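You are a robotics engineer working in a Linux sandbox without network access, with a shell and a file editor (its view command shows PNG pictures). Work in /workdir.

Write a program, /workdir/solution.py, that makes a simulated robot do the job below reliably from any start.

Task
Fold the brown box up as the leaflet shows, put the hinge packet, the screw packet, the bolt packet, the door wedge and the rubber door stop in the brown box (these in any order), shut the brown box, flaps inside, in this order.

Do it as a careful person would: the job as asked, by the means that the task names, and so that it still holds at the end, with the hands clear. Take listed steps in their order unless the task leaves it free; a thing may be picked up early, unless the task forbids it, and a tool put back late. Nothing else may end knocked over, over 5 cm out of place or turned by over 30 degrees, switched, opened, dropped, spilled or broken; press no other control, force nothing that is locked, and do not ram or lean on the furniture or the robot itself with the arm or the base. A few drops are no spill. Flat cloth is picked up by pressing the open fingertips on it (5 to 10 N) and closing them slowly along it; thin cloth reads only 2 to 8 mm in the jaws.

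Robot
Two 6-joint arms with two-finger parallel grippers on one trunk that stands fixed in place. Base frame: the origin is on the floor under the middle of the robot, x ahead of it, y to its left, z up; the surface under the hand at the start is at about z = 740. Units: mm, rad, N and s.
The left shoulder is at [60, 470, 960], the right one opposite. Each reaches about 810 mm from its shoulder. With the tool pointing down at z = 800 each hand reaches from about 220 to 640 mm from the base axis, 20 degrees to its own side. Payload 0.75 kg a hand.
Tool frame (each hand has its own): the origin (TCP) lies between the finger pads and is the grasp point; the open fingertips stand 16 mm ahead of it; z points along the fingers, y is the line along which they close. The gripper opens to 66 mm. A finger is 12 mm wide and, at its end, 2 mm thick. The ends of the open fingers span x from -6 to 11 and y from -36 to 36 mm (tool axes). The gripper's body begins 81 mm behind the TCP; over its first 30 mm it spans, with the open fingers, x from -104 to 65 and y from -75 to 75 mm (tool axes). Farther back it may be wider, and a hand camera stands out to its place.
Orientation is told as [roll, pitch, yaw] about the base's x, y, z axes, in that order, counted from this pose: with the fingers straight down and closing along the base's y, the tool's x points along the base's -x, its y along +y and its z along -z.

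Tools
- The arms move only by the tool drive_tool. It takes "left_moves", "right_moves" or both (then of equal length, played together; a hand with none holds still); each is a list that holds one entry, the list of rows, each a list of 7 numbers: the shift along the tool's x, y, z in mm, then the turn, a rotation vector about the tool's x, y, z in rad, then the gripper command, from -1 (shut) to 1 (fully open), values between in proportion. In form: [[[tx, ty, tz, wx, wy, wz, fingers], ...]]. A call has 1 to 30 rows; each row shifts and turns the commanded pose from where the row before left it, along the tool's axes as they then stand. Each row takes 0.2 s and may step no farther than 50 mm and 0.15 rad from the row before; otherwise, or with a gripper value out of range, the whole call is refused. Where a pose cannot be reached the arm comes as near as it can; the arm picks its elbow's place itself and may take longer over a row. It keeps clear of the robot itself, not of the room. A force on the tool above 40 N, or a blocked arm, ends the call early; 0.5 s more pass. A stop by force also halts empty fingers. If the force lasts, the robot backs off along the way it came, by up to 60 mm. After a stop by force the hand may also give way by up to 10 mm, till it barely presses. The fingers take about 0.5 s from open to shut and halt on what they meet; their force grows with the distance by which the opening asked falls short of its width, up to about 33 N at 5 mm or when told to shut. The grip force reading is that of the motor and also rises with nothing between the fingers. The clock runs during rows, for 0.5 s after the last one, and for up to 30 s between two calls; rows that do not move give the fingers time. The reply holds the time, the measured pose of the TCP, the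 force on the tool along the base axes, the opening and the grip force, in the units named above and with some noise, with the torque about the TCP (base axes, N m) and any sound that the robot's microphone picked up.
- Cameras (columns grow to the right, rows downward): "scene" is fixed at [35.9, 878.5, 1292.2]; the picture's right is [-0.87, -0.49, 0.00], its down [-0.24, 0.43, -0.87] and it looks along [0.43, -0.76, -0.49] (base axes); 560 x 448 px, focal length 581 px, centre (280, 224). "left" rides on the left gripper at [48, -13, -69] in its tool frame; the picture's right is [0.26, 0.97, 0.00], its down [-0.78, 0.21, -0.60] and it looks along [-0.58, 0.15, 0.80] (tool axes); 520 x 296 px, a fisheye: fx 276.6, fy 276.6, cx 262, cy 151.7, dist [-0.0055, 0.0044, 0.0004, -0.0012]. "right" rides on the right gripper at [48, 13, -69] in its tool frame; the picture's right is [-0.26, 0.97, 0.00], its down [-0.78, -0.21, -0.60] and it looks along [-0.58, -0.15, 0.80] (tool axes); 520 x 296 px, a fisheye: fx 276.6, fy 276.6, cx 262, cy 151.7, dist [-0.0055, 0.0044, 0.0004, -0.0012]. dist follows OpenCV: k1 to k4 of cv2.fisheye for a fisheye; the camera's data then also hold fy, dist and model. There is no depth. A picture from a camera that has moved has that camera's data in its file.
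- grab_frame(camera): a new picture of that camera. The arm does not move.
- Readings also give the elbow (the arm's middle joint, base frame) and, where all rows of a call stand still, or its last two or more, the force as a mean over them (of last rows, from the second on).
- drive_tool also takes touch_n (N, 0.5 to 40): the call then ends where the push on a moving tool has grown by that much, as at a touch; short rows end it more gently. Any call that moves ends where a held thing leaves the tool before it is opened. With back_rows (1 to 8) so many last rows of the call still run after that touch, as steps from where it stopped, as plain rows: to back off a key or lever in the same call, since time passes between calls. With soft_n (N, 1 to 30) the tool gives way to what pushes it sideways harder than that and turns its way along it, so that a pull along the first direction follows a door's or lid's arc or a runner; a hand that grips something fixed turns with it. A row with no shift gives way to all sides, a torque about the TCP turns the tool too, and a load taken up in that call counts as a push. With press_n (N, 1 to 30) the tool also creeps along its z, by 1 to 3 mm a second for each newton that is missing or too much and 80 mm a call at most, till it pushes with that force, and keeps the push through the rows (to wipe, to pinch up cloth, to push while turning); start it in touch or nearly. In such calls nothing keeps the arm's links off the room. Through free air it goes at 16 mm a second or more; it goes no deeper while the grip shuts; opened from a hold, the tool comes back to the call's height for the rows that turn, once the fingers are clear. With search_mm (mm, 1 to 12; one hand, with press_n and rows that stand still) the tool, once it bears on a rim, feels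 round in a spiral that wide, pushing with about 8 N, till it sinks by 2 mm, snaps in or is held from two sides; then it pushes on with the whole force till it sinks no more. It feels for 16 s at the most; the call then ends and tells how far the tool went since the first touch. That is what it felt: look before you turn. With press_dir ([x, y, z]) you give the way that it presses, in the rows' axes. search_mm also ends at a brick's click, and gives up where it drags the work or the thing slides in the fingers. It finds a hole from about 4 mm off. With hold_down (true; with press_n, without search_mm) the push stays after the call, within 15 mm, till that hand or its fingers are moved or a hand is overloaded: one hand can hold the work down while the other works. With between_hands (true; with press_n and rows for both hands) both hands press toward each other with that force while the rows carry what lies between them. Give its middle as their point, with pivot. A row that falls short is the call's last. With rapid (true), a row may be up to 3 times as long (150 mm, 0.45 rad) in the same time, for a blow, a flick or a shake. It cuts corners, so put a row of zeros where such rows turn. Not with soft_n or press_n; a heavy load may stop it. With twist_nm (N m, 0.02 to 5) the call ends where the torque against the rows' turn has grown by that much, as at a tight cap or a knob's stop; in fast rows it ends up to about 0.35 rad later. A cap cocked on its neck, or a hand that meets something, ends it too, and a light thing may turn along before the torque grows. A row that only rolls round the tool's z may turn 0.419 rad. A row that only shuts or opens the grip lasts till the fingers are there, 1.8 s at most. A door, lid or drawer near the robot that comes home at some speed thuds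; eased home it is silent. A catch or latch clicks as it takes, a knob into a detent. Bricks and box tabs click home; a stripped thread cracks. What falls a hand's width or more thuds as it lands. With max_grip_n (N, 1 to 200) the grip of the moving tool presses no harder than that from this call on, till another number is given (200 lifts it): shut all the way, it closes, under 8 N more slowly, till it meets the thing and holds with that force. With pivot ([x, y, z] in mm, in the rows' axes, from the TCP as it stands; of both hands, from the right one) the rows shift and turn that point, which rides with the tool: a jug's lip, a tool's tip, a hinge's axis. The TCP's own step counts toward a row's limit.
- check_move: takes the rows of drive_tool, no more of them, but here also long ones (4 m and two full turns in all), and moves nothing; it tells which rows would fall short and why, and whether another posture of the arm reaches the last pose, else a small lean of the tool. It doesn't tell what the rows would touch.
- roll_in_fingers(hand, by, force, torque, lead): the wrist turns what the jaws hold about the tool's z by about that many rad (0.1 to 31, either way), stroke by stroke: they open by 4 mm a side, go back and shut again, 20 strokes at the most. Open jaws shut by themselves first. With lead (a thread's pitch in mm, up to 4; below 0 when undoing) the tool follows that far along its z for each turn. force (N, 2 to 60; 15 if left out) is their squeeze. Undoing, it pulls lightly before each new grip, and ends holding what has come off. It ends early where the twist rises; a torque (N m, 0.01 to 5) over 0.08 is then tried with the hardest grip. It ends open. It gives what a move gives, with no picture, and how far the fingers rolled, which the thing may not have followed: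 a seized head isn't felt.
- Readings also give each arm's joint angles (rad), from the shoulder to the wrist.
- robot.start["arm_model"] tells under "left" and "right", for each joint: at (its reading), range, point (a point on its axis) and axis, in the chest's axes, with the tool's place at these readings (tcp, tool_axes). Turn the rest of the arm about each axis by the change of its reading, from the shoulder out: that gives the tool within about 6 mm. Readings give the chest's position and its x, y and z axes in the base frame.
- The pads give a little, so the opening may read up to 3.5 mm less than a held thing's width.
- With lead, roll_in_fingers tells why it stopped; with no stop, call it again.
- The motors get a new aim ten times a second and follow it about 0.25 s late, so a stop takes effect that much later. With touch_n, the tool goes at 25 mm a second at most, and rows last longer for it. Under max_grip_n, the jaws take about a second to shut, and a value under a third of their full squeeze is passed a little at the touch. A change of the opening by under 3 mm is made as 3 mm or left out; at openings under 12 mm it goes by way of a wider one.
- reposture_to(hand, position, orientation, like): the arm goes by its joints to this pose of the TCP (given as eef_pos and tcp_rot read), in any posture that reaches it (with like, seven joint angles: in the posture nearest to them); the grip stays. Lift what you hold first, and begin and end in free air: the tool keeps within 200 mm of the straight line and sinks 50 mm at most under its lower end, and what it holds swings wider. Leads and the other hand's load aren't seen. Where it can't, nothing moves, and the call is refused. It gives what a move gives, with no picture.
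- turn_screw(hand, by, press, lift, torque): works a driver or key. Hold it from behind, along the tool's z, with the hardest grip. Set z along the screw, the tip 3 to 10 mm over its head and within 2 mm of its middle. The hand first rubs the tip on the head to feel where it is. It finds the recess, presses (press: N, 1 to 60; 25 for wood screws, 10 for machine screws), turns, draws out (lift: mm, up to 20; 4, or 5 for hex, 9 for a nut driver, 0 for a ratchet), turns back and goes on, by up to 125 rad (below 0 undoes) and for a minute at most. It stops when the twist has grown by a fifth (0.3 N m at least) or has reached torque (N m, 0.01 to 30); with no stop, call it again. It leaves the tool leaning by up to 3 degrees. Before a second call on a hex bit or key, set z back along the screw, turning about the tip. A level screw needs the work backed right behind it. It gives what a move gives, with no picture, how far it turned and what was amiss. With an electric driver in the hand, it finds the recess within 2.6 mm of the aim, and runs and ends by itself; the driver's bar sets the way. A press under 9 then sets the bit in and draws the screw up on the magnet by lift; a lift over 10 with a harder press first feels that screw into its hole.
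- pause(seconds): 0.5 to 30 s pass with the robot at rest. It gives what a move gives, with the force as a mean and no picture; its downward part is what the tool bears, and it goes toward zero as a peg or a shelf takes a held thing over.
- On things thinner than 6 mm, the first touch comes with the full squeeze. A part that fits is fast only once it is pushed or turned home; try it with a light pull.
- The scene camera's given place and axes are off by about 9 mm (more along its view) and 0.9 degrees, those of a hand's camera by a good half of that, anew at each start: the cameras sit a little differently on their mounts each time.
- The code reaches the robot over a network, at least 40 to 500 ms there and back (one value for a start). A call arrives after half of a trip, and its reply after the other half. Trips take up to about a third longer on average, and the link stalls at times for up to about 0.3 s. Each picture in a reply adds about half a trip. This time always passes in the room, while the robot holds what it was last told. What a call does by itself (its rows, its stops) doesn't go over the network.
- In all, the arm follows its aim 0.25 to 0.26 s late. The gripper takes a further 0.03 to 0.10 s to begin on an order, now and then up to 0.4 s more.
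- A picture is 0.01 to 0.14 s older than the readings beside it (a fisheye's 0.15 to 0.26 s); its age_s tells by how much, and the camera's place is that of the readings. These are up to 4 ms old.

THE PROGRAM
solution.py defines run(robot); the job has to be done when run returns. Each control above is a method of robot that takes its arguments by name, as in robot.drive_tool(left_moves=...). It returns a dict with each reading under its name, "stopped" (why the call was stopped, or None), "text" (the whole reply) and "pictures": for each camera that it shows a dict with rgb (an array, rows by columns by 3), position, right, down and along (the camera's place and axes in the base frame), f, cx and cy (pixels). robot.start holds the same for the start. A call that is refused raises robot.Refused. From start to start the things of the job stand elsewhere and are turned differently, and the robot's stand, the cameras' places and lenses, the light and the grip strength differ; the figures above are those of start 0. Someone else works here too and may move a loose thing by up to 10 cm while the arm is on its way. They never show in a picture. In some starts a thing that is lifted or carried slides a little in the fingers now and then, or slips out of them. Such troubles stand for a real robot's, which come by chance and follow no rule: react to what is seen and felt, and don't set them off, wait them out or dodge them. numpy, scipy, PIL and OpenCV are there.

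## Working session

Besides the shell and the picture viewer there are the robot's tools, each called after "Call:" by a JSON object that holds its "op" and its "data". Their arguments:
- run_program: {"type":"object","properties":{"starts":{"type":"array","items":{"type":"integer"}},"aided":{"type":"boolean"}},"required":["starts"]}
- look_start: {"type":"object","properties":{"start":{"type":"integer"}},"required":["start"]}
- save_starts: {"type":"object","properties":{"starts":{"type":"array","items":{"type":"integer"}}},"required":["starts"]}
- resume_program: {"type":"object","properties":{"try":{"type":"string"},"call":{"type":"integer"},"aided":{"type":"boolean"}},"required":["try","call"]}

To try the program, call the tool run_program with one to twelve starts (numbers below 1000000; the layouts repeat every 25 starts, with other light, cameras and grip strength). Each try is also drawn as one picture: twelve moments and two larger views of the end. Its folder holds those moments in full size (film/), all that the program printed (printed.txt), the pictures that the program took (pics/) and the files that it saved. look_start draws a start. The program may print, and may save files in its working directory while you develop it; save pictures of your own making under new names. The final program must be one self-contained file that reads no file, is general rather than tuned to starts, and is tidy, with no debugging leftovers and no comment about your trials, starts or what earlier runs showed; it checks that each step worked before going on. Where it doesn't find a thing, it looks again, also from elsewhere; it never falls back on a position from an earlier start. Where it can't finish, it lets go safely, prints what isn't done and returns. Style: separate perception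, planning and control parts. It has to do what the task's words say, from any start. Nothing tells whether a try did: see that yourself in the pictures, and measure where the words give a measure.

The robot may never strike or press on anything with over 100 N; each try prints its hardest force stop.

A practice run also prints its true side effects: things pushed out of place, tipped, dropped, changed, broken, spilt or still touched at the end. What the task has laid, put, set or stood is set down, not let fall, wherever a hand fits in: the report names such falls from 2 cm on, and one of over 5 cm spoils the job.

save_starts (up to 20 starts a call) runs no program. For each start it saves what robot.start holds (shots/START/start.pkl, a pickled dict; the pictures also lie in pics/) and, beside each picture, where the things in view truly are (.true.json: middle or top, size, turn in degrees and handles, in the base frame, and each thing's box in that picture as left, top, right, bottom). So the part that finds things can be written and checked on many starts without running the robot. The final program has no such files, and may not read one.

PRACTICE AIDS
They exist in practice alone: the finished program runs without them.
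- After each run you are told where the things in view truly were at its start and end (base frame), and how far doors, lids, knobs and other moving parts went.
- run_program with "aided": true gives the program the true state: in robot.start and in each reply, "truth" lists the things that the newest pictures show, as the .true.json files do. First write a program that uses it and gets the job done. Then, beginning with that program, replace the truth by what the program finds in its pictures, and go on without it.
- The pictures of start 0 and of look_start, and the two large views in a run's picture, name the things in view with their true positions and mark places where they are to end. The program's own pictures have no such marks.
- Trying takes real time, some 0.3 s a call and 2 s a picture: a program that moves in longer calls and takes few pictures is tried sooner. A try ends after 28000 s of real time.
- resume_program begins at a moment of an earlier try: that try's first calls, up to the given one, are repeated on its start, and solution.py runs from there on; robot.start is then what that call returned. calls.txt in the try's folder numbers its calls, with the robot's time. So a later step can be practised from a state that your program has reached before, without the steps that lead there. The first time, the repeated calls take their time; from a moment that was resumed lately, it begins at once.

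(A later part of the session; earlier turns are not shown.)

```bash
        script.to(force=0 * UP, opening=max(36, hand.reading('width') + 8) if script.last.opening < 60 else OPEN, rows=3)
        hand.play(script.by(UP * 8, pace=0.2).by(unit(UP - script.last.axes[:, 2]) * 60).call())
        hand.carrying = False
        if hand is self.holder:
            self.holder = None

    def release(self):
        if self.holder:
            self.let_go(self.holder)

    def hold(self, hand, script):
        self.use(hand)
        self.holder = hand
        hand.play(script)

    def recover(self):
        """After a mishap: both hands off the work and out of the way."""
        for hand in self.rig.hands:
            hand.queue = []
            if hand.tool.outward(TIP)[2] < self.safe_height():
                self.let_go(hand)
        self.holder = None
        for hand in self.rig.hands:
            self.park(hand)

    def until(self, done, act, tries, what):
        """Repeat an action till its aim is reached."""
        for _ in range(tries):
            if done():
                return
            try:
                act()
            except Trouble as trouble:
                print(f'{what}: {trouble}')
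                self.recover()
        if not done():
            raise Trouble(what + ' did not succeed')

    # ---- Seeing the box

    def view(self, hand, frame, target, axes, distance, both_rolls=True):
        self.use(hand)
        hand.play(plan_look(hand.arm, frame, vec(*target), axes, distance, hand.joints[5] / 2, both_rolls))
        return hand.view()

    def look(self, hand, target, closing=X, doubts=(), along=-UP):
        """Find the box and the angles in doubt; look from farther off if it is not where it should be."""
        doubts = dict(doubts)
        for distance, shift in ((280, 24), (360, 48), (420, 130)):
            view = self.view(hand, self.box.pose, target, tool_axes(along, closing), distance)
            fit = locate_box(view, self.box, doubts, shift)
            if fit.support > 0.7 and fit.count > 25:
                self.box = fit.box
                return
            closing = np.cross(UP, closing)
        raise Trouble('the box is not to be seen')

    def calibrate(self):
        """Find the blank, and by looking at it from many sides how both arms misread their poses."""
        self.rig.together({hand: Script(BASE, (340, 400 * hand.arm.side, 970), DOWN) for hand in self.rig.hands})
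        calibration = Calibration([hand.arm for hand in self.rig.hands])
        for hand in self.rig.hands:
            for x, y in ((350, 30), (400, 120), (400, -60)):
                view = self.view(hand, BASE, (x, y * hand.arm.side, TABLE), DOWN, 400)
                fit = track_flat_blank(view, calibration.blank, 56) if calibration.blank else None
                if not fit or fit.support < 0.75:
                    fit = find_flat_blank(view)
                if fit.support > 0.75 and fit.count > 60:
                    calibration.add(view, fit)
                    break
            else:
                raise Trouble('the flat box is not to be seen')
            for count, script in enumerate(plan_calibration(hand.arm, calibration.blank, 8)):
                hand.adopt()
                hand.play(script)
                view = hand.view()
                fit = track_flat_blank(view, calibration.blank, 42 if count < 4 else 21)
                if fit.support > 0.75 and fit.count > 35:
                    calibration.add(view, fit)
            calibration.add_fingertips(hand.arm)
            hand.adopt()
        self.box = Box(calibration.blank, {})
        self.near = 1 if abs(self.box.pose.yaw) > 90 else -1

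    # ---- Folding

    def bring_to(self, place, hand, slack=14):
        """Drag the box to a station, unless it is there."""
        station = self.station(place)
        for _ in range(3):
            off = station.inverse().then(self.box.pose)
            if abs(off.origin[0]) < slack and abs(off.origin[1]) < 1.5 * slack and abs(off.yaw) < slack / 2:
                return
            self.release()
            try:
                dragger, script = hand, plan_drag(hand.arm, self.box, station)
            except OutOfReach:
                dragger, script = self.other(hand), plan_drag(self.other(hand).arm, self.box, station)
            self.use(dragger).play(script)
            self.box = Box(station, self.box.angles)
            self.look(hand, (0, -30 if hand is self.front else 110, 0))

    def crease(self, hand, hinge, along, peak):
        """One stroke on a flap that lies on the table or leans over it."""
        flap, angle = flap_of(hinge, along), self.angle(hinge)
        script, bend = plan_crease(hand.arm, self.box.pose, flap, max(0, angle), peak)
        self.use(hand).play(script)
        rest = max(angle, rest_after(bend))
        self.expect({hinge: rest})
        self.look(hand, flap.hinge - flap.outward * 40, flap.outward, {hinge: (max(0, angle - 10), rest + 15)})

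    def crease_first_side(self):
        """Work on whichever side can be reached where the blank lies."""
        for side in sorted((self.near, -self.near), key=lambda side: -round(self.angle(sided('side', side)) / 10)):
            for hand, along in ((self.front, -35), (self.back, 35), (self.front, -60), (self.back, 60)):
                try:
                    return self.crease(hand, sided('side', side), along, 160)
                except OutOfReach:
                    continue
        raise OutOfReach('no side of the blank can be reached')

    def raise_sides(self):
        sides = [sided('side', side) for side in (self.near, -self.near)]

        def crease(name):
            self.bring_to(AT_FRONT, self.front)
            self.crease(self.front, name, -35, 160)

        def overbend(name):
            if not self.holder:
                self.bring_to(AT_FRONT, self.front)
                self.hold(self.back, plan_hold(self.back.arm, self.box.pose, 150, Y * 0.4))
                self.look(self.front, (0, -40, 0))
            self.front.play(plan_overbend(self.front.arm, self.box.pose, flap_of(name, -30), self.angle(name)))
            self.expect({name: 87})
            self.look(self.front, (0, -40, 0), doubts={name: (70, 100)})

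        self.until(lambda: max(map(self.angle, sides)) > 62, self.crease_first_side, 9, 'raising a side')
        for name in sides:
            self.until(lambda: self.angle(name) > 62, lambda: crease(name), 8, 'raising the ' + name)
        for name in sides:
            self.until(lambda: self.angle(name) > 85, lambda: overbend(name), 4, 'squaring the ' + name)
        self.release()

    def fold_ears(self, end):
        """The two ears at the back (1) or at the front (-1)."""
        hand, place = (self.back, AT_BACK) if end > 0 else (self.front, AT_FRONT)
        helper = self.other(hand)

        def fold(side, name):
            if not self.holder:
                self.bring_to(place, hand)
                self.hold(helper, plan_hold(helper.arm, self.box.pose, -35 if end > 0 else 150, -Y * 0.4 * end))
                self.look(hand, (0, 80 * end, 10))
            hand.play(plan_ear(hand.arm, self.box, side, end, 168))
            self.expect({name: 88})
            self.look(hand, (0, 80 * end, 10), doubts={name: (0, 115)})

        for side in (self.near, -self.near):
            name = sided('back ear' if end > 0 else 'front ear', side)
            self.until(lambda: self.angle(name) > 78, lambda: fold(side, name), 4, 'folding the ' + name)
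        self.release()

    def roll_front_wall(self):
        hand, helper = self.front, self.back

        def folds():
            return self.angle('wall top') + self.angle('inner wall')

        def crease():
            self.bring_to(AT_FRONT, hand)
            script, bend = plan_crease(hand.arm, self.box.pose, flap_of('wall top', 0), max(0, folds() * 0.95), 130, 38)
            self.use(hand).play(script)
            self.expect({'wall top': 7, 'inner wall': 8})
            self.look(hand, (0, -120, 0), X, {'inner wall': (-8, 40)})

        def roll():
            self.bring_to(AT_FRONT, hand)
            self.hold(helper, plan_hold(helper.arm, self.box.pose, 35, Y * 0.6, 36))
            self.look(hand, (0, -130, 0))
            hand.play(plan_roll(hand.arm, self.box.pose, folds()))
            self.release()
            self.expect({'front wall': 90, 'wall top': 90, 'inner wall': 90})
            self.look(hand, (0, -50, 20), doubts={'front wall': (80, 95)})

        def seat():
            self.use(hand).play(plan_seat_tabs(hand.arm, self.box.pose))
            self.look(hand, (0, -50, 20))

        self.until(lambda: folds() > 19, crease, 5, 'creasing the top of the front wall')
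        self.until(lambda: self.angle('front wall') > 80, roll, 1, 'rolling the front wall')
        self.until(lambda: self.rig.clicks >= 2, seat, 3, 'seating the tabs')

    def fold_lid_flaps(self):
        def crease(name, along, peak):
            self.bring_to(AT_BACK, self.back)
            self.crease(self.back, name, along, peak)

        for name, along, peak, least in ((sided('lid wing', self.near), 24, 175, 89),
                                         (sided('lid wing', -self.near), 34, 175, 89), ('lid flap', 0, 128, 58)):
            self.until(lambda: self.angle(name) > least, lambda: crease(name, along, peak), 9, 'folding the ' + name)

    def steady(self):
        self.hold(self.front, plan_steady(self.front.arm, self.box, self.near))

    def look_at_lid(self, hand, doubts=()):
        self.rise(hand, TABLE + 200)
        self.look(hand, (0, 60, 40), X, doubts)

    def raise_back_wall(self):
        def lift():
            self.bring_to(FOR_SHUTTING, self.front)
            self.steady()
            self.look(self.back, (0, 190, 0))
            self.back.play(plan_break_back_wall(self.back.arm, self.box, self.near))
            self.expect({'back wall': 28})
            self.look(self.back, (0, 170, 40), doubts={'back wall': (0, 50), 'lid': (-5, 10)})

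        def stand_up():
            if not self.holder:
                self.steady()
            self.rise(self.back)
            script = push_lid(plan_raise_lid(self.back.arm, self.box, 96).call(), 96, 40, 0)
            self.back.play(script.by(Y * 50).by(UP * 110))
            self.release()
            self.expect({'back wall': 46})
            self.look_at_lid(self.front, {'back wall': (25, 70), 'lid': (-5, 20)})

        self.until(lambda: self.angle('back wall') > 17, lift, 4, 'lifting the lid')
        self.until(lambda: self.angle('back wall') > 36, stand_up, 3, 'raising the back wall')

    def shut(self):
        front, back = self.front, self.back

        def attempt():
            self.bring_to(FOR_SHUTTING, front, 20)
            self.steady()
            self.rise(back)
            back.play(plan_raise_lid(back.arm, self.box, 135))
            self.release()
            front.play(Script(self.box.pose, (0, -150, 130), from_the_front(45)))
            back.play(push_lid(back.script(self.box.pose), 135, 157, 3))
            self.holder = back
            self.expect({'back wall': 89, 'lid': 67})
            fit = locate_box(front.view(), self.box, {'lid': (55, 75), 'lid flap': (50, 90)}, 18)
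            if fit.support > 0.6:
                self.box = fit.box
            front.play(plan_tuck(front.arm, self.box))
            lid = self.angle('lid')
            self.rig.together({front: follow_flap(front.script(self.box.pose), self.box, lid, lid + 12),
                               back: push_lid(back.script(self.box.pose), 157, 169, 4)})
            front.play(front.script(self.box.pose).by((0, -12, 4), force=0 * UP, pace=0.3).by((0, -50, 40)))
            script = push_lid(back.script(self.box.pose), 169, 181, 8).to(rows=2).call()
            back.play(script.to(force=0 * UP).by(UP * 20, pace=0.15).by(UP * 80))
            self.holder = None
            self.expect({'back wall': 89, 'lid': 90, 'lid flap': 88})
            self.look(front, (0, -40, 40), X, {'lid': (30, 95)}, back_ray(-50))

        self.until(lambda: self.angle('lid') > 85, attempt, 1, 'shutting the lid')

    # ---- The fittings

    def hand_for(self, fitting):
        return min(self.rig.hands, key=lambda hand: np.linalg.norm(fitting.pose.origin - hand.arm.shoulder))

    def survey(self, names):
        """Look over the table till the named fittings are found."""
        missing = set(names)
        for name in names:
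            self.fittings.pop(name, None)
        for x, y, closing in ((430, 400, X), (330, 400, Y), (560, 330, Y), (450, 280, -X), (450, 520, X), (540, 80, Y), (330, 100, Y)):
            for hand in self.rig.hands:
                if any((name in PACKETS) == (hand is self.rig.left) for name in missing) or (missing and y < 300):
                    self.rise(hand)
                    view = self.view(hand, BASE, (x, y * hand.arm.side, TABLE), tool_axes(-UP, closing), 380)
                    for name in list(missing):
                        fitting = find_fitting(view, name)
                        if fitting:
                            self.fittings[name] = fitting
                            missing.remove(name)
        if missing:
            raise Trouble('not to be seen: ' + ', '.join(sorted(missing)))

    def examine(self, name):
        """Take a close look at a fitting, and look for it anew if it has gone."""
        for _ in range(3):
            if name not in self.fittings:
                self.survey([name])
            known = self.fittings.pop(name)
            hand = self.hand_for(known)
            for distance in (170, 300):
                self.rise(hand)
                view = self.view(hand, BASE, known.pose.origin + UP * 10, tool_axes(-UP, known.pose.axes[:, 1]), distance)
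                fitting = find_fitting(view, name, known.pose.origin[2])
                if fitting:
                    self.fittings[name] = fitting
                    if np.linalg.norm(fitting.pose.origin - known.pose.origin) < 40:
                        return fitting
                    break
        raise Trouble(f'the {name} is not to be seen from close by')

    def others(self, name):
        return [fitting.corners for fitting in self.fittings.values() if fitting.name != name]

    def transfer(self, name, targets, height):
        """Pick a fitting up and set it down in one of the target poses."""
        fitting = self.examine(name)
        hand = self.hand_for(fitting)
        try:
            pick, place, target, width = plan_transfer(hand.arm, fitting, targets(fitting), self.others(name), height)
        except OutOfReach:
            return self.draw_near(hand, fitting)
        hand.play(pick)
        if hand.miss[2] > 7:
            raise Trouble('a finger has landed on something')
        hand.play(hand.script().grip())
        if abs(hand.reading('width') - width + 2) > 6:
            raise Trouble(f'the {name} is not in the fingers')
        hand.carrying = True
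        self.rise(hand, TABLE + height + 4)
        hand.play(place)
        if hand.reading('width') < width - 9:
            raise Slipped(f'the {name} is no longer in the fingers')
        if hand.miss[2] > 7:
            raise Trouble(f'the {name} has landed on something')
        hand.carrying = False
        hand.play(hand.script().to(opening=min(OPEN, width + 9), rows=3).by(UP * 25, pace=0.4).by(UP * 50))
        self.fittings[name] = fitting._replace(pose=target)
        return True

    def draw_near(self, hand, fitting):
        """Slide a fitting that cannot be taken where it lies toward the middle of the hand's reach."""
        way = unit((vec(400, 430 * hand.arm.side, 0) - fitting.pose.origin) * (1, 1, 0))
        obstacles = self.others(fitting.name) + [footprint(self.box)]
        shifts = [turn(UP, angle) @ way * length for length in (110, 70) for angle in (0, 20, -20, 40, -40)]

        def room(shift):
            swept = np.vstack([fitting.corners + shift / 3, fitting.corners + shift])
            return min(20, *(gap(swept, obstacle) for obstacle in obstacles))

        shift = max(shifts, key=room)
        hand.play(plan_draw(hand.arm, fitting, shift))
        self.fittings[fitting.name] = fitting._replace(pose=Pose(fitting.pose.origin + shift, fitting.pose.axes))

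    def work_zone(self):
        flat = [self.box.pose] + [self.station(place) for place in (AT_FRONT, AT_BACK)]
        return np.vstack([*(footprint(Box(pose, {})) for pose in flat), self.station(AT_FRONT).outward([(-20, -215, 0), (20, -215, 0)])])

    def clear_table(self):
        """Move the fittings that lie where the blank and the hands will be."""
        zone = self.work_zone()

        def parking(fitting):
            side = self.hand_for(fitting).arm.side
            spots = [Pose.on_table(x, y * side, yaw) for x in range(300, 541, 20) for y in range(320, 541, 20)
                     for yaw in ((90, -90) if fitting.name in PACKETS else (0, 180))]

            def cost(spot):
                corners = fitting._replace(pose=spot).corners
                room = min(gap(corners, zone) - 10, *(gap(corners, other) for other in self.others(fitting.name)))
                return 30 * max(0, 40 - room) + np.linalg.norm(spot.origin - fitting.pose.origin)

            return sorted(spots, key=cost)[:2]

        self.survey(list(STANCES))
        for name in sorted(STANCES, key=lambda name: -gap(self.fittings[name].corners, zone)):
            self.until(lambda: name in self.fittings and gap(self.fittings[name].corners, zone) > 28,
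                       lambda: self.transfer(name, parking, 40), 5, f'moving the {name} aside')
        self.look(self.front, (0, 0, 0))

    def pack(self):
        def targets(fitting):
            x, y, yaw = PLACES[fitting.name]
            return [self.box.pose.then(Pose(vec(x * self.near, y, 2 * CARD), turn(UP, yaw + flip))) for flip in (0, 180)]

        def put(name):
            hand = self.hand_for(self.fittings[name])
            self.bring_to(FOR_PACKING, self.front, 20)
            if self.transfer(name, targets, 62 if hand is self.front else self.safe_height() - TABLE - 15):
                self.packed.add(name)

        for name in PLACES:
            self.until(lambda: name in self.packed, lambda: put(name), 5, f'packing the {name}')

    def steps(self):
        return [('find the box', self.calibrate),
                ('make room for folding', self.clear_table),
                ('raise the sides', self.raise_sides),
                ('fold the back ears in', lambda: self.fold_ears(1)),
                ('fold the front ears in', lambda: self.fold_ears(-1)),
                ('roll the front wall', self.roll_front_wall),
                ('fold the wings and the flap of the lid', self.fold_lid_flaps),
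                ('raise the back wall and the lid', self.raise_back_wall),
                ('put the fittings in the box', self.pack),
                ('shut the box', self.shut)]


def run(robot):
    job = Job(robot)
    steps = job.steps()
    try:
        while steps:
            steps[0][1]()
            steps.pop(0)
    except (Trouble, robot.Refused) as trouble:
        print(f'Stopped: {trouble}. Not done: ' + '; '.join(name for name, _ in steps))
    job.recover()
E
cat > dev/h3.py <<'E'


# ---------------- dev harness
import pickle as _pk, base64 as _b64, time as _time, traceback as _tb, zlib as _zl
np.set_printoptions(precision=1,suppress=True,linewidth=200)
_S=dict(n=0,log=[],states={},T={},last=None,rows=0)
def _short(n): return ''.join(w[0] for w in n.split()).replace('lf','fl') if ' ' in n else n
def _truebox(things):
    A=[];B=[];ang={};yaw=None
    for t in things:
        n=t['name'].replace('brown box ','')
        if t['name']=='brown box': A.append((0,0));B.append(t['centre'][:2]); yaw=t['yaw']; tilt=t['tilt']
        if n in PANELS and 'now' in t: ang[n]=t['now']
    return (Pose.on_table(*B[0],yaw) if B else None),ang
class _Robot:
    def __init__(s,r): s.r=r; s.start=r.start; s.Refused=r.Refused
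    def drive_tool(s,**k):
        r=s.r.drive_tool(**k); _S['n']+=1; _S['rows']+=len((k.get('left_moves') or k['right_moves'])[0]); _S['t']=r['t']
        if r['stopped'] or r.get('heard'): print('   !',_S['n'],str(r['stopped'])[:110],r.get('heard'))
        if r.get('truth'): _S['truth']=r['truth']
        _S['log'].append(('d',_S['n'],{a:b for a,b in r.items() if a not in('pictures','text','truth')}))
        return r
    def grab_frame(s,**k):
        r=s.r.grab_frame(**k); _S['n']+=1; _S['truth']=r.get('truth') or []; return r
    def __getattr__(s,a):
        _S['n']+=1; return getattr(s.r,a)
_loc=locate_box
def locate_box(view,box,doubts,shift):
    t=_time.process_time(); f=_loc(view,box,doubts,shift); tb,ang=_truebox(_S['truth']); e=''
    if tb: d=tb.origin[:2]-f.box.pose.origin[:2]; e='d%s %.0f'%(d.round(),wrap(tb.yaw-f.box.pose.yaw))
    A=' '.join('%s%s %.0f/%s'%('*'*(n in doubts),_short(n),f.box.angles.get(n,0),'%.0f'%ang[n] if n in ang else '?') for n in NAMES if n in doubts or (n in ang and abs(ang[n]-f.box.angles.get(n,0))>3.5))
    print(_S['n'],view.arm.name[0],'%.0f,%.0f,%.0f'%(*f.box.pose.origin[:2],f.box.pose.yaw),e,'s%.2f/%d'%(f.support,f.count),A)
    _S['log'].append(('l',_S['n'],dict(pic=view.lens,arm=view.arm.name,errors=view.arm.errors.copy(),mount=tuple(view.arm.mount),box=(tuple(box.pose),box.angles),doubts=doubts,shift=shift,truth=_S['truth'],fit=(tuple(f.box.pose),f.box.angles))))
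    if CHEAT and tb:
        bad={n:ang[n] for n in ang if abs(ang[n]-f.box.angles.get(n,0))>7}
        if bad: f=f._replace(box=Box(f.box.pose,{**f.box.angles,**bad}))
        if np.linalg.norm(d)>14: f=f._replace(box=Box(tb,f.box.angles))
        f=f._replace(support=1,count=99)
    return f
_ff=find_fitting
def find_fitting(view,name,floor=TABLE):
    f=_ff(view,name,floor); T={t['name']:t for t in _S['truth']}.get(name)
    if f: print(_S['n'],name[:6],'%.0f,%.0f,%.0f'%(*f.pose.origin[:2],f.pose.yaw),*((T['centre'][:2]-f.pose.origin[:2],round((T['yaw']-f.pose.yaw+90)%180-90)) if T else ()),'' if f.stance is STANCES[name][0] else 'SIDE',round(DEBUG[-1],2))
    _S['log'].append(('f',_S['n'],dict(pic=view.lens,arm=view.arm.name,errors=view.arm.errors.copy(),mount=tuple(view.arm.mount),name=name,floor=floor,truth=_S['truth'])))
    return f
def _plain(x):
    if isinstance(x,Fitting): return ('F',x.name,[s is x.stance for s in STANCES[x.name]].index(True),tuple(x.pose))
    return x
def _dump(job):
    return _pk.dumps(dict(box=job.box and (tuple(job.box.pose),job.box.angles),near=job.near,holder=job.holder and job.holder.name,fit={k:_plain(v) for k,v in job.fittings.items()},packed=job.packed,clicks=job.rig.clicks,
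      reply={k:v for k,v in job.rig.reply.items() if k not in('pictures','truth')},
      hands={h.name:(h.arm.errors,tuple(h.arm.mount),tuple(h.command),tuple(h.goal),h.lead) for h in job.rig.hands}))
def _load(robot,b):
    d=_pk.loads(b); robot.start={**robot.start,**d['reply']}
    class R: start={**robot.start,'pictures':{h:dict(position=[0,0,0],right=X,down=Y,along=UP) for h in('left','right')}}
    job=Job(R); job.rig.robot=robot
    job.box=d['box'] and Box(Pose(*d['box'][0]),d['box'][1]); job.near=d['near']; job.holder=d['holder'] and getattr(job.rig,d['holder']); job.packed=d['packed']; job.rig.clicks=d['clicks']
    job.fittings={k:Fitting(k,STANCES[k][v[2]],Pose(*v[3])) for k,v in d['fit'].items()}
    for h in job.rig.hands:
        e,m,c,g,l=d['hands'][h.name]; h.arm.errors=e; h.arm.mount=Pose(*m); h.command=Pose(*c); h.goal=Goal(*g); h.lead=l
    return job
def run(robot):
    robot=_Robot(robot); t0=_time.time()
    if STATE: job=_load(robot,_b64.b64decode(STATE[2])); k0=STATE[0]; _S['n']=STATE[1]
    else: job=Job(robot); k0=0
    try:
        for k,(name,step) in list(enumerate(job.steps()))[k0:UPTO]:
            _S['states'][k]=(_S['n'],_dump(job)); print('==',k,name,'call',_S['n'],'t',_S.get('t'),'real',round(_time.time()-t0),'cpu',round(_time.process_time()))
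            if k not in SKIP: step()
        _S['states'][k+1]=(_S['n'],_dump(job))
        job.recover()
        print('== end call',_S['n'],'t',_S.get('t'),'real',round(_time.time()-t0),'cpu',round(_time.process_time()),'rows',_S['rows'])
    except Exception as e:
        print('FAILED',_S['n'],repr(e)); print(''.join(_tb.format_tb(e.__traceback__)[-3:]) if not isinstance(e,Trouble) else '')
        for c in ('scene','left','right'): robot.grab_frame(camera=c)
    _pk.dump((_S['log'],_S['states']),open('log.pkl','wb'))
    print('\n'*2000)
E
cat > mk.sh <<'E'
#!/bin/bash
# mk.sh [harness] [python settings] [run folder pattern] [stage]
cd /workdir; cat src/*.py > dev/prog.py; cp dev/prog.py solution.py
if [ -n "$1" ]; then
 cat dev/$1.py >> solution.py; echo -e "CHEAT=False; UPTO=99; SKIP=(); STATE=None\n$2" >> solution.py
 [ -n "$3" ] && python3 - "$3" "$4" <<'P'
import sys,glob,pickle,base64
r=sorted(glob.glob('/workdir/runs/'+sys.argv[1]+'*'))[-1]; k=int(sys.argv[2]); n,b=pickle.load(open(r+'/log.pkl','rb'))[1][k]
open('/workdir/solution.py','a').write('STATE=(%d,%d,%r)\n'%(k,n,base64.b64encode(b))); print(r,'call',n)
P
fi
python3 -m py_compile solution.py
E
./mk.sh; cat > dev/b9.py <<'E'
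from dbg import *
import json
arms={h:Arm(h) for h in ('left','right')}
mt=pickle.load(open('/workdir/runs/051_start12/log.pkl','rb'))[3]
for h in arms: arms[h].mount=Pose(*mt[h])
def t(f,*a):
    try: r=f(*a)
    except OutOfReach: return 'NO'
    s=r[0] if isinstance(r,tuple) else r; p=joint_path(a[0],s); z=s.goals[0].axes[:,2]
    return '%.0f°q6[%.0f,%.0f]n%d'%(np.degrees(np.arccos(-z[2])),*np.degrees([p[:,5].min(),p[:,5].max()]),len(p))
if __name__=='__main__':
  for near in (1,-1):
    F,B=(arms['left'],arms['right'])[::near]; S=lambda p,dx=0,dy=0:Pose.on_table(p[0]+dx,(p[1]+dy)*near,90+90*near)
    A={'right side':87,'left side':87}
    for dx,dy in ((0,0),(13,0),(-13,0)) if near>0 else ((0,0),):
        t0=time.time(); P1,P2,P3=S(AT_FRONT,dx,dy),S(AT_BACK,dx,dy),S(FOR_SHUTTING,dx,dy); print('near',near,dx)
        for s in (near,-near):
            print(' side',[t(plan_crease,F,P1,flap_of(sided('side',s),-35),a,160) for a in (0,15,37)],t(plan_overbend,F,P1,flap_of(sided('side',s),-30),72),'ears',t(plan_ear,F,Box(P1,A),s,-1,168),t(plan_ear,B,Box(P2,A),s,1,168))
            print(' wing',[t(plan_crease,B,P2,flap_of(sided('lid wing',s),30),a,175) for a in (0,15,37,72)])
        print(' hold',t(plan_hold,B,P1,150,Y*.4),t(plan_hold,F,P2,-35,-Y*.4),t(plan_hold,B,P1,35,Y*.6),'top',t(plan_crease,F,P1,flap_of('wall top',0),0,130,38),'roll',t(plan_roll,F,P1,24),t(plan_seat_tabs,F,P1),'flap',t(plan_crease,B,P2,flap_of('lid flap',0),36,128))
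        A2={**A,'right lid wing':95,'left lid wing':95,'lid flap':68,'back wall':0}
        print(' drag',t(plan_drag,F,Box(P1,A),P2),t(plan_drag,B,Box(P1,A),P2),'lid',t(plan_steady,F,Box(P3,A2),near),t(plan_break_back_wall,B,Box(P3,A2),near),t(plan_raise_lid,B,Box(P3,{**A2,'back wall':28}),181),t(plan_tuck,F,Box(P3,{**A2,'back wall':89,'lid':67})),round(time.time()-t0,1))
E
cd dev; python3 b9.py | tr -d "'"
```

```text
near 1 0
 side [1°q6[-49,-27]n30, 1°q6[-53,-28]n38, 1°q6[-53,-29]n60] 0°q6[-38,-32]n40 ears 0°q6[-20,142]n51 0°q6[-17,146]n51
 wing [1°q6[-66,-43]n30, 1°q6[-70,-43]n38, 1°q6[-70,-44]n60, 1°q6[-70,-46]n76]
 side [8°q6[124,145]n30, 8°q6[-55,4]n38, 8°q6[-55,13]n60] 0°q6[-49,-44]n40 ears 0°q6[-56,118]n51 NO
 wing [1°q6[-64,-31]n30, 1°q6[-64,29]n38, 1°q6[-64,37]n60, 1°q6[-63,40]n76]
 hold 22°q6[107,116]n13 22°q6[120,126]n13 31°q6[110,120]n13 top 1°q6[36,57]n38 roll 38°q6[-47,46]n83 0°q6[-45,-45]n19 flap 1°q6[25,58]n60
 drag 1°q6[-27,-23]n23 1°q6[-25,-22]n23 lid 45°q6[46,68]n14 24°q6[-92,-23]n42 45°q6[-47,34]n41 35°q6[89,93]n15 2.0
near 1 13
 side [1°q6[-49,-29]n30, 1°q6[-53,-29]n38, 1°q6[-53,-30]n60] 0°q6[-39,-33]n40 ears 0°q6[-22,140]n51 0°q6[-18,145]n51
 wing [1°q6[-66,-44]n30, 1°q6[-70,-45]n38, 1°q6[-70,-45]n60, 1°q6[-70,-48]n76]
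 side [12°q6[121,138]n30, 16°q6[-62,7]n38, 12°q6[-58,15]n60] 4°q6[129,132]n40 ears 0°q6[-57,117]n51 NO
 wing [1°q6[-65,-34]n30, 1°q6[-65,25]n38, 1°q6[-64,34]n60, 1°q6[-63,36]n76]
 hold 22°q6[107,116]n13 22°q6[120,126]n13 31°q6[111,119]n13 top 1°q6[35,56]n38 roll 38°q6[-44,45]n83 0°q6[-46,-46]n19 flap 1°q6[24,57]n60
 drag 1°q6[-29,-25]n23 1°q6[153,156]n23 lid 45°q6[49,70]n14 24°q6[-91,-25]n42 45°q6[-45,34]n41 35°q6[90,94]n15 2.0
near 1 -13
 side [NO, NO, 1°q6[-53,-27]n60] 0°q6[-37,-30]n40 ears 0°q6[-19,144]n51 0°q6[-16,148]n51
 wing [1°q6[-65,-41]n30, 1°q6[-70,-41]n38, 1°q6[-70,-42]n60, 1°q6[-70,-44]n76]
 side [4°q6[-52,-29]n30, 4°q6[-52,4]n38, 1°q6[-50,9]n60] 0°q6[-48,-43]n40 ears 0°q6[-55,119]n51 3°q6[-53,123]n51
 wing [1°q6[-63,-27]n30, 1°q6[-63,33]n38, 1°q6[-63,41]n60, 1°q6[-62,43]n76]
 hold 22°q6[107,117]n13 22°q6[121,127]n13 31°q6[110,120]n13 top 1°q6[37,59]n38 roll 38°q6[-49,47]n83 0°q6[-44,-44]n19 flap 1°q6[26,60]n60
 drag 1°q6[-26,-22]n23 1°q6[-24,-21]n23 lid 45°q6[43,66]n14 24°q6[-92,-21]n42 45°q6[-48,34]n41 35°q6[89,93]n15 2.6
near -1 0
 side [1°q6[-49,-27]n30, 1°q6[-53,-28]n38, 1°q6[-53,-29]n60] 0°q6[-38,-32]n40 ears 0°q6[-20,142]n51 0°q6[-17,146]n51
 wing [1°q6[-66,-43]n30, 1°q6[-70,-43]n38, 1°q6[-70,-44]n60, 1°q6[-70,-46]n76]
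 side [8°q6[124,145]n30, 8°q6[-55,4]n38, 8°q6[-55,13]n60] 0°q6[-49,-44]n40 ears 0°q6[-56,118]n51 NO
 wing [1°q6[-64,-31]n30, 1°q6[-64,29]n38, 1°q6[-64,37]n60, 1°q6[-63,40]n76]
 hold 22°q6[107,116]n13 22°q6[120,126]n13 31°q6[110,120]n13 top 1°q6[36,57]n38 roll 38°q6[-47,46]n83 0°q6[-45,-45]n19 flap 1°q6[25,58]n60
 drag 1°q6[-27,-23]n23 1°q6[-25,-22]n23 lid 45°q6[46,68]n14 24°q6[-92,-23]n42 45°q6[-47,34]n41 35°q6[89,93]n15 1.9
```

```bash
cd /workdir && cat mk.sh && wc -l src/* && cat src/a_head.py src/c_model.py
```

```text
#!/bin/bash
# mk.sh [harness] [python settings] [run folder pattern] [stage]
cd /workdir; cat src/*.py > dev/prog.py; cp dev/prog.py solution.py
if [ -n "$1" ]; then
 cat dev/$1.py >> solution.py; echo -e "CHEAT=False; UPTO=99; SKIP=(); STATE=None\n$2" >> solution.py
 [ -n "$3" ] && python3 - "$3" "$4" <<'P'
import sys,glob,pickle,base64
r=sorted(glob.glob('/workdir/runs/'+sys.argv[1]+'*'))[-1]; k=int(sys.argv[2]); n,b=pickle.load(open(r+'/log.pkl','rb'))[1][k]
open('/workdir/solution.py','a').write('STATE=(%d,%d,%r)\n'%(k,n,base64.b64encode(b))); print(r,'call',n)
P
fi
python3 -m py_compile solution.py
  196 src/a_head.py
  173 src/c_model.py
  383 src/d_vision.py
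  538 src/e_plan.py
  194 src/f_control.py
  480 src/h_job.py
 1964 total
"""Fold the cardboard box as its leaflet shows, pack the five door fittings and shut it.

The file has five parts: models (arm, box, fittings), perception, planning, control and the job.
Lengths are in mm, forces in N, hinge angles in degrees and joint angles in rad.
"""
import re
from collections import namedtuple

import cv2
import numpy as np
from scipy.ndimage import map_coordinates
from scipy.optimize import least_squares, minimize
from scipy.spatial.transform import Rotation

# ======================================================================================
# Models
# ======================================================================================

TABLE = 740.0
X, Y, UP = np.eye(3)


class Trouble(Exception):
    """A step did not go as planned."""


class OutOfReach(Trouble):
    """No way was found for an arm to make a move."""


def vec(*values):
    return np.array(values, float)


def unit(v):
    return np.asarray(v, float) / np.linalg.norm(v)


def sin(degrees):
    return np.sin(np.radians(degrees))


def cos(degrees):
    return np.cos(np.radians(degrees))


def wrap(degrees):
    return (degrees + 180) % 360 - 180


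def rotation(rotvec):
    return cv2.Rodrigues(np.array(rotvec, float))[0]


def rotvec_of(matrix):
    return Rotation.from_matrix(matrix).as_rotvec()


def turn(axis, degrees):
    return rotation(unit(axis) * np.radians(degrees))


def tool_axes(along, closing):
    """Axes of a tool whose fingers point along one direction and close nearest to another."""
    z = unit(along)
    y = unit(closing - z * np.dot(closing, z))
    return np.column_stack([np.cross(y, z), y, z])


def rolled(axes):
    """The same grasp with the hand rolled by half a turn."""
    return axes * [-1, -1, 1]


class Pose(namedtuple('Pose', 'origin axes')):
    """A rigid placement."""

    @classmethod
    def on_table(cls, x, y, yaw):
        return cls(vec(x, y, TABLE), turn(UP, yaw))

    @property
    def yaw(self):
        return np.degrees(np.arctan2(self.axes[1, 0], self.axes[0, 0]))

    def outward(self, points):
        return np.asarray(points, float) @ self.axes.T + self.origin

    def inward(self, points):
        return (np.asarray(points, float) - self.origin) @ self.axes

    def then(self, inner):
        return Pose(self.outward(inner.origin), self.axes @ inner.axes)

    def inverse(self):
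        return Pose(-self.origin @ self.axes, self.axes.T)

    def nudged(self, step):
        """Shifted by step[:3] and turned by the rotation vector step[3:], both in its own axes."""
        return self.then(Pose(step[:3], rotation(step[3:])))


BASE = Pose(np.zeros(3), np.eye(3))
TIP = vec(3, 0, 16)             # the middle between the fingertips, in the tool frame
OPEN = 66.0
DOWN = tool_axes(-UP, Y)


def _about_y(angle):
    c, s = np.cos(angle), np.sin(angle)
    return np.array([[c, 0, s], [0, 1, 0], [-s, 0, c]])


def _about_z(angle):
    c, s = np.cos(angle), np.sin(angle)
    return np.array([[c, -s, 0], [s, c, 0], [0, 0, 1]])


class Arm:
    """Kinematics of one arm, with the errors of its readings and of its camera's mount."""

    UPPER, FOREARM, HAND = vec(59.55, 0, 300), 300.0, 199.8
    LOWEST = vec(-3.054, -1.815, 0.035, -3.054, -1.8326, -3.054)
    HIGHEST = vec(3.054, 1.2217, 3.1067, 3.054, 2.199, 3.054)

    def __init__(self, name):
        self.name, self.side = name, 1 if name == 'left' else -1
        self.shoulder = vec(60, 470 * self.side, 960)
        self.mount = None
        self.errors = np.zeros(16)      # 6 joint offsets, 4 sags under gravity, 6 of the mount

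    def chain(self, q):
        """The tool's pose, and a point on each joint's axis with its direction."""
        s = -self.side
        waist = _about_z(s * q[0])
        upper = waist @ _about_y(q[1])
        fore = upper @ _about_y(q[2])
        roll = fore @ _about_z(s * q[3])
        bend = roll @ _about_y(q[4])
        tool = bend @ _about_z(s * q[5])
        elbow = self.shoulder + upper @ self.UPPER
        wrist = elbow + fore[:, 2] * self.FOREARM
        points = np.array([self.shoulder, self.shoulder, elbow, wrist, wrist, wrist])
        axes = np.array([s * waist[:, 2], waist[:, 1], upper[:, 1], s * fore[:, 2], roll[:, 1], s * bend[:, 2]])
        return Pose(wrist + tool[:, 2] * self.HAND, tool), points, axes

    def forward(self, q):
        return self.chain(q)[0]

    def jacobian(self, q):
        tool, points, axes = self.chain(q)
        return np.vstack([np.cross(axes, tool.origin - points).T, axes.T])

    def stretch(self, tool):
        """Distance from the shoulder to the wrist."""
        return np.linalg.norm(tool.origin - tool.axes[:, 2] * self.HAND - self.shoulder)

    def inverse(self, tool):
        """Joint angles for a tool pose; the arm stretched toward it if it is too far."""
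        s = -self.side
        wrist = tool.origin - tool.axes[:, 2] * self.HAND - self.shoulder
        upper, crank = np.linalg.norm(self.UPPER), np.arctan2(self.UPPER[0], self.UPPER[2])
        elbow = np.arccos(np.clip((wrist @ wrist - upper ** 2 - self.FOREARM ** 2) / (2 * upper * self.FOREARM), -1, 1))
        waist = np.arctan2(wrist[1], wrist[0])
        lift = (np.arctan2(np.hypot(*wrist[:2]), wrist[2]) - crank
                - np.arctan2(self.FOREARM * np.sin(elbow), upper + self.FOREARM * np.cos(elbow)))
        m = (_about_z(waist) @ _about_y(lift + elbow + crank)).T @ tool.axes
        return vec(s * waist, lift, elbow + crank, s * np.arctan2(m[1, 2], m[0, 2]),
                   np.arccos(np.clip(m[2, 2], -1, 1)), s * np.arctan2(m[2, 1], -m[2, 0]))

    def gravity(self, q):
        """Rough torques (N m) of the arm's own weight."""
        tool, points, axes = self.chain(q)
        shoulder, elbow, wrist = points[1:4]
        torque = np.zeros(6)
        for kg, centre, last in ((1.0, 0.3 * shoulder + 0.7 * elbow, 2), (0.8, (elbow + wrist) / 2, 3),
                                 (0.9, wrist + 80 * tool.axes[:, 2], 6)):
            lever = centre - points[:last]
            torque[:last] += 0.00981 * kg * (lever[:, 0] * axes[:last, 1] - lever[:, 1] * axes[:last, 0])
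        return torque

    def misreading(self, q):
        """How far the true joint angles lie from the ones read."""
        return self.errors[:6] + np.r_[0, self.errors[6:10], 0] * self.gravity(q)

    def true_tool(self, q):
        return self.forward(q + self.misreading(q))

    def true_camera(self, q):
        return self.true_tool(q).then(self.mount.nudged(self.errors[10:]))

    def joints_for(self, tool):
        """The readings at which the tool truly has this pose."""
        q = self.inverse(tool)
        return q - self.misreading(q - self.errors[:6])


# The box frame has its origin on the table under the middle of the base, y toward the lid, z up.
CARD = 1.4                      # half the card's thickness; the hinges lie at this height
SIDE_X, END_Y, EAR_Y, WALL = 106.55, 81.55, 78.2, 48.05
WING_X, LID = 102.0, 153.15
Panel = namedtuple('Panel', 'parent hinge outward outline')


def sided(kind, sign):
    return ('right ' if sign > 0 else 'left ') + kind


def _panels():
    """The flat blank: each panel's parent, hinge, direction away from the hinge and convex outline."""
    def band(y0, half0, y1, half1):
        return [(-half0, y0), (half0, y0), (half1, y1), (-half1, y1)]

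    panels = {
        'base': (None, (0, 0), (0, 1), band(-END_Y, SIDE_X, END_Y, SIDE_X)),
        'front wall': ('base', (0, -END_Y), (0, -1), band(-END_Y, 108, -129.6, 108)),
        'wall top': ('front wall', (0, -129.6), (0, -1), band(-129.6, 105, -136.3, 105)),
        'inner wall': ('wall top', (0, -136.3), (0, -1), band(-136.3, 104.6, -181, 102)),
        'back wall': ('base', (0, END_Y), (0, 1), band(END_Y, 108, 129.6, 108)),
        'lid': ('back wall', (0, 129.6), (0, 1), band(129.6, WING_X, 282.7, WING_X)),
        'lid flap': ('lid', (0, 282.7), (0, 1), band(282.7, 97, 322, 86)),
    }
    for s in (1, -1):
        side = sided('side', s)
        for name, parent, hinge, outward, outline in (
                ('side', 'base', (SIDE_X, 0), (1, 0), [(SIDE_X, -EAR_Y), (154.8, -EAR_Y), (154.8, EAR_Y), (SIDE_X, EAR_Y)]),
                ('front ear', side, (132, -EAR_Y), (0, -1),
                 [(110.6, -EAR_Y), (153.3, -EAR_Y), (153.3, -117), (143.8, -137), (110.6, -137)]),
                ('back ear', side, (132, EAR_Y), (0, 1),
                 [(110.6, EAR_Y), (153.3, EAR_Y), (153.3, 112.3), (143.2, 132.4), (110.6, 132.4)]),
                ('lid wing', 'lid', (WING_X, 206), (1, 0),
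                 [(WING_X, 135.2), (112, 137.5), (122, 146), (132, 160), (142.3, 179.2), (142.3, 259.8), (WING_X, 275.2)]),
                ('tab', 'inner wall', (60, -181), (0, -1), [(43, -181), (77, -181), (77, -184.2), (43, -184.2)])):
            panels[sided(name, s)] = (parent, (s * hinge[0], hinge[1]), (s * outward[0], outward[1]),
                                      [(s * x, y) for x, y in outline])
    return {name: Panel(parent, vec(*hinge, 0), vec(*outward, 0), np.c_[outline, np.zeros(len(outline))])
            for name, (parent, hinge, outward, outline) in panels.items()}


PANELS = _panels()
NAMES = list(PANELS)


def _outline_edges(panel):
    """Each edge of a panel as (start, end, outward normal)."""
    for a, b in zip(panel.outline, np.roll(panel.outline, -1, 0)):
        normal = unit(np.cross(b - a, UP))
        yield a, b, normal * np.sign(normal @ (a - panel.outline.mean(0)))


def _panel_planes():
    """Each panel as nine half-spaces n . p <= d; the first two are its faces."""
    planes = []
    for panel in PANELS.values():
        own = [np.r_[UP, CARD], np.r_[-UP, CARD]] + [np.r_[n, n @ a] for a, _, n in _outline_edges(panel)]
        planes.append(own + [own[-1]] * (9 - len(own)))
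    return np.array(planes)


def _edge_samples(spacing=5.0):
    """Points along the edges of both faces of every panel: panel index, point, tangent, lies on a crease."""
    samples = []
    for index, panel in enumerate(PANELS.values()):
        for a, b, normal in _outline_edges(panel):
            length = np.linalg.norm(b - a) - 4
            crease = normal @ panel.outward < -0.999 and re.search('side|front wall|back wall|lid', NAMES[index])
            count = int(length / spacing) if length > spacing else 0
            for along in 2 + (np.arange(count) + 0.5) / max(count, 1) * length:
                samples += [(index, a + unit(b - a) * along + UP * z, unit(b - a), bool(crease)) for z in (CARD, -CARD)]
    return [np.array(column) for column in zip(*samples)]


PLANES = _panel_planes()
EDGE_PANEL, EDGE_POINT, EDGE_TANGENT, EDGE_CREASE = _edge_samples()


def family(names):
    """The named panels and all that hang on them."""
    found = set(names)
    for name, panel in PANELS.items():
        if panel.parent in found:
            found.add(name)
    return found


class Shape:
    """The panels in the box frame for given hinge angles."""

    def __init__(self, angles):
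        self.places = {'base': Pose(UP * CARD, np.eye(3))}
        for name, panel in list(PANELS.items())[1:]:
            self.places[name] = self.places[panel.parent]
            if angles.get(name, 0):
                fold = turn(vec(panel.outward[1], -panel.outward[0], 0), angles[name])
                self.places[name] = self.places[name].then(Pose(panel.hinge - fold @ panel.hinge, fold))
        self.origins, self.axes = (np.array(column) for column in zip(*self.places.values()))

    def edge_points(self, chosen):
        panels = EDGE_PANEL[chosen]
        return np.einsum('nij,nj->ni', self.axes[panels], EDGE_POINT[chosen]) + self.origins[panels]

    def edge_tangents(self, chosen):
        return np.einsum('nij,nj->ni', self.axes[EDGE_PANEL[chosen]], EDGE_TANGENT[chosen])

    def trace(self, eye, points):
        """What the rays from the eye through the points meet first: panel index or -1, distance, normal.

        Cut edges that do not face upward look dark and count as nothing.
        """
        rays = (points - eye) / np.linalg.norm(points - eye, axis=1, keepdims=True)
        normals = np.einsum('kij,kpj->kpi', self.axes, PLANES[..., :3])
        room = PLANES[..., 3] + np.einsum('kpi,ki->kp', normals, self.origins - eye)
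        rate = (rays @ normals.reshape(-1, 3).T).reshape(len(rays), *room.shape)
        reach = room / np.where(np.abs(rate) < 1e-9, 1e-9, rate)
        entries = np.where(rate < 0, reach, -np.inf)
        face, entry = entries.argmax(2), entries.max(2)
        normal = normals[np.arange(len(NAMES)), face]
        met = (entry > 0) & (entry < np.where(rate >= 0, reach, np.inf).min(2)) & ((face < 2) | (normal[..., 2] > 0.3))
        entry = np.where(met, entry, np.inf)
        ray, first = np.arange(len(rays)), entry.argmin(1)
        return np.where(met.any(1), first, -1), entry[ray, first], normal[ray, first]


Box = namedtuple('Box', 'pose angles')


# A stance is one way for a fitting to lie: its corners, long along x, and where along x it is best held.
Stance = namedtuple('Stance', 'corners hold')


def _block(length, width, height):
    return Stance(np.array([(x * length / 2, y * width / 2, z * height)
                            for x in (-1, 1) for y in (-1, 1) for z in (0, 1)]), 0.0)


def _packet(length, width, height):
    return [_block(length, width, height), _block(length, height, width)]


def _wedge():
    profile = [(-42, 0), (42, 0), (42, 2.5), (-28, 20), (-42, 20)]
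    return [Stance(np.array([(x, y, z) for x, z in profile for y in (-15, 15)], float), -14.0)] + [
        Stance(np.array([(x, way * (y - 10), z) for x, y in profile for z in (0, 30)], float), -33.0) for way in (1, -1)]


def _puck():
    rings = np.array([(r * cos(a), r * sin(a), z) for a in range(0, 360, 15) for r, z in ((19, 0), (19, 16), (16.5, 20))])
    return [Stance(rings, 0.0), Stance(rings[:, [0, 2, 1]] + (0, -10, 19), 0.0)]


STANCES = {'hinge packet': _packet(84, 44, 19), 'screw packet': _packet(56, 40, 20), 'bolt packet': _packet(80, 32, 19),
           'door wedge': _wedge(), 'rubber door stop': _puck()}
PACKETS = [name for name in STANCES if 'packet' in name]


class Fitting(namedtuple('Fitting', 'name stance pose')):
    """One of the things to be packed, as it lies."""

    @property
    def corners(self):
        return self.pose.outward(self.stance.corners)

    @property
    def size(self):
        return np.ptp(self.stance.corners, axis=0)

    @property
    def is_round(self):
        return abs(self.size[0] - self.size[1]) < 1
```

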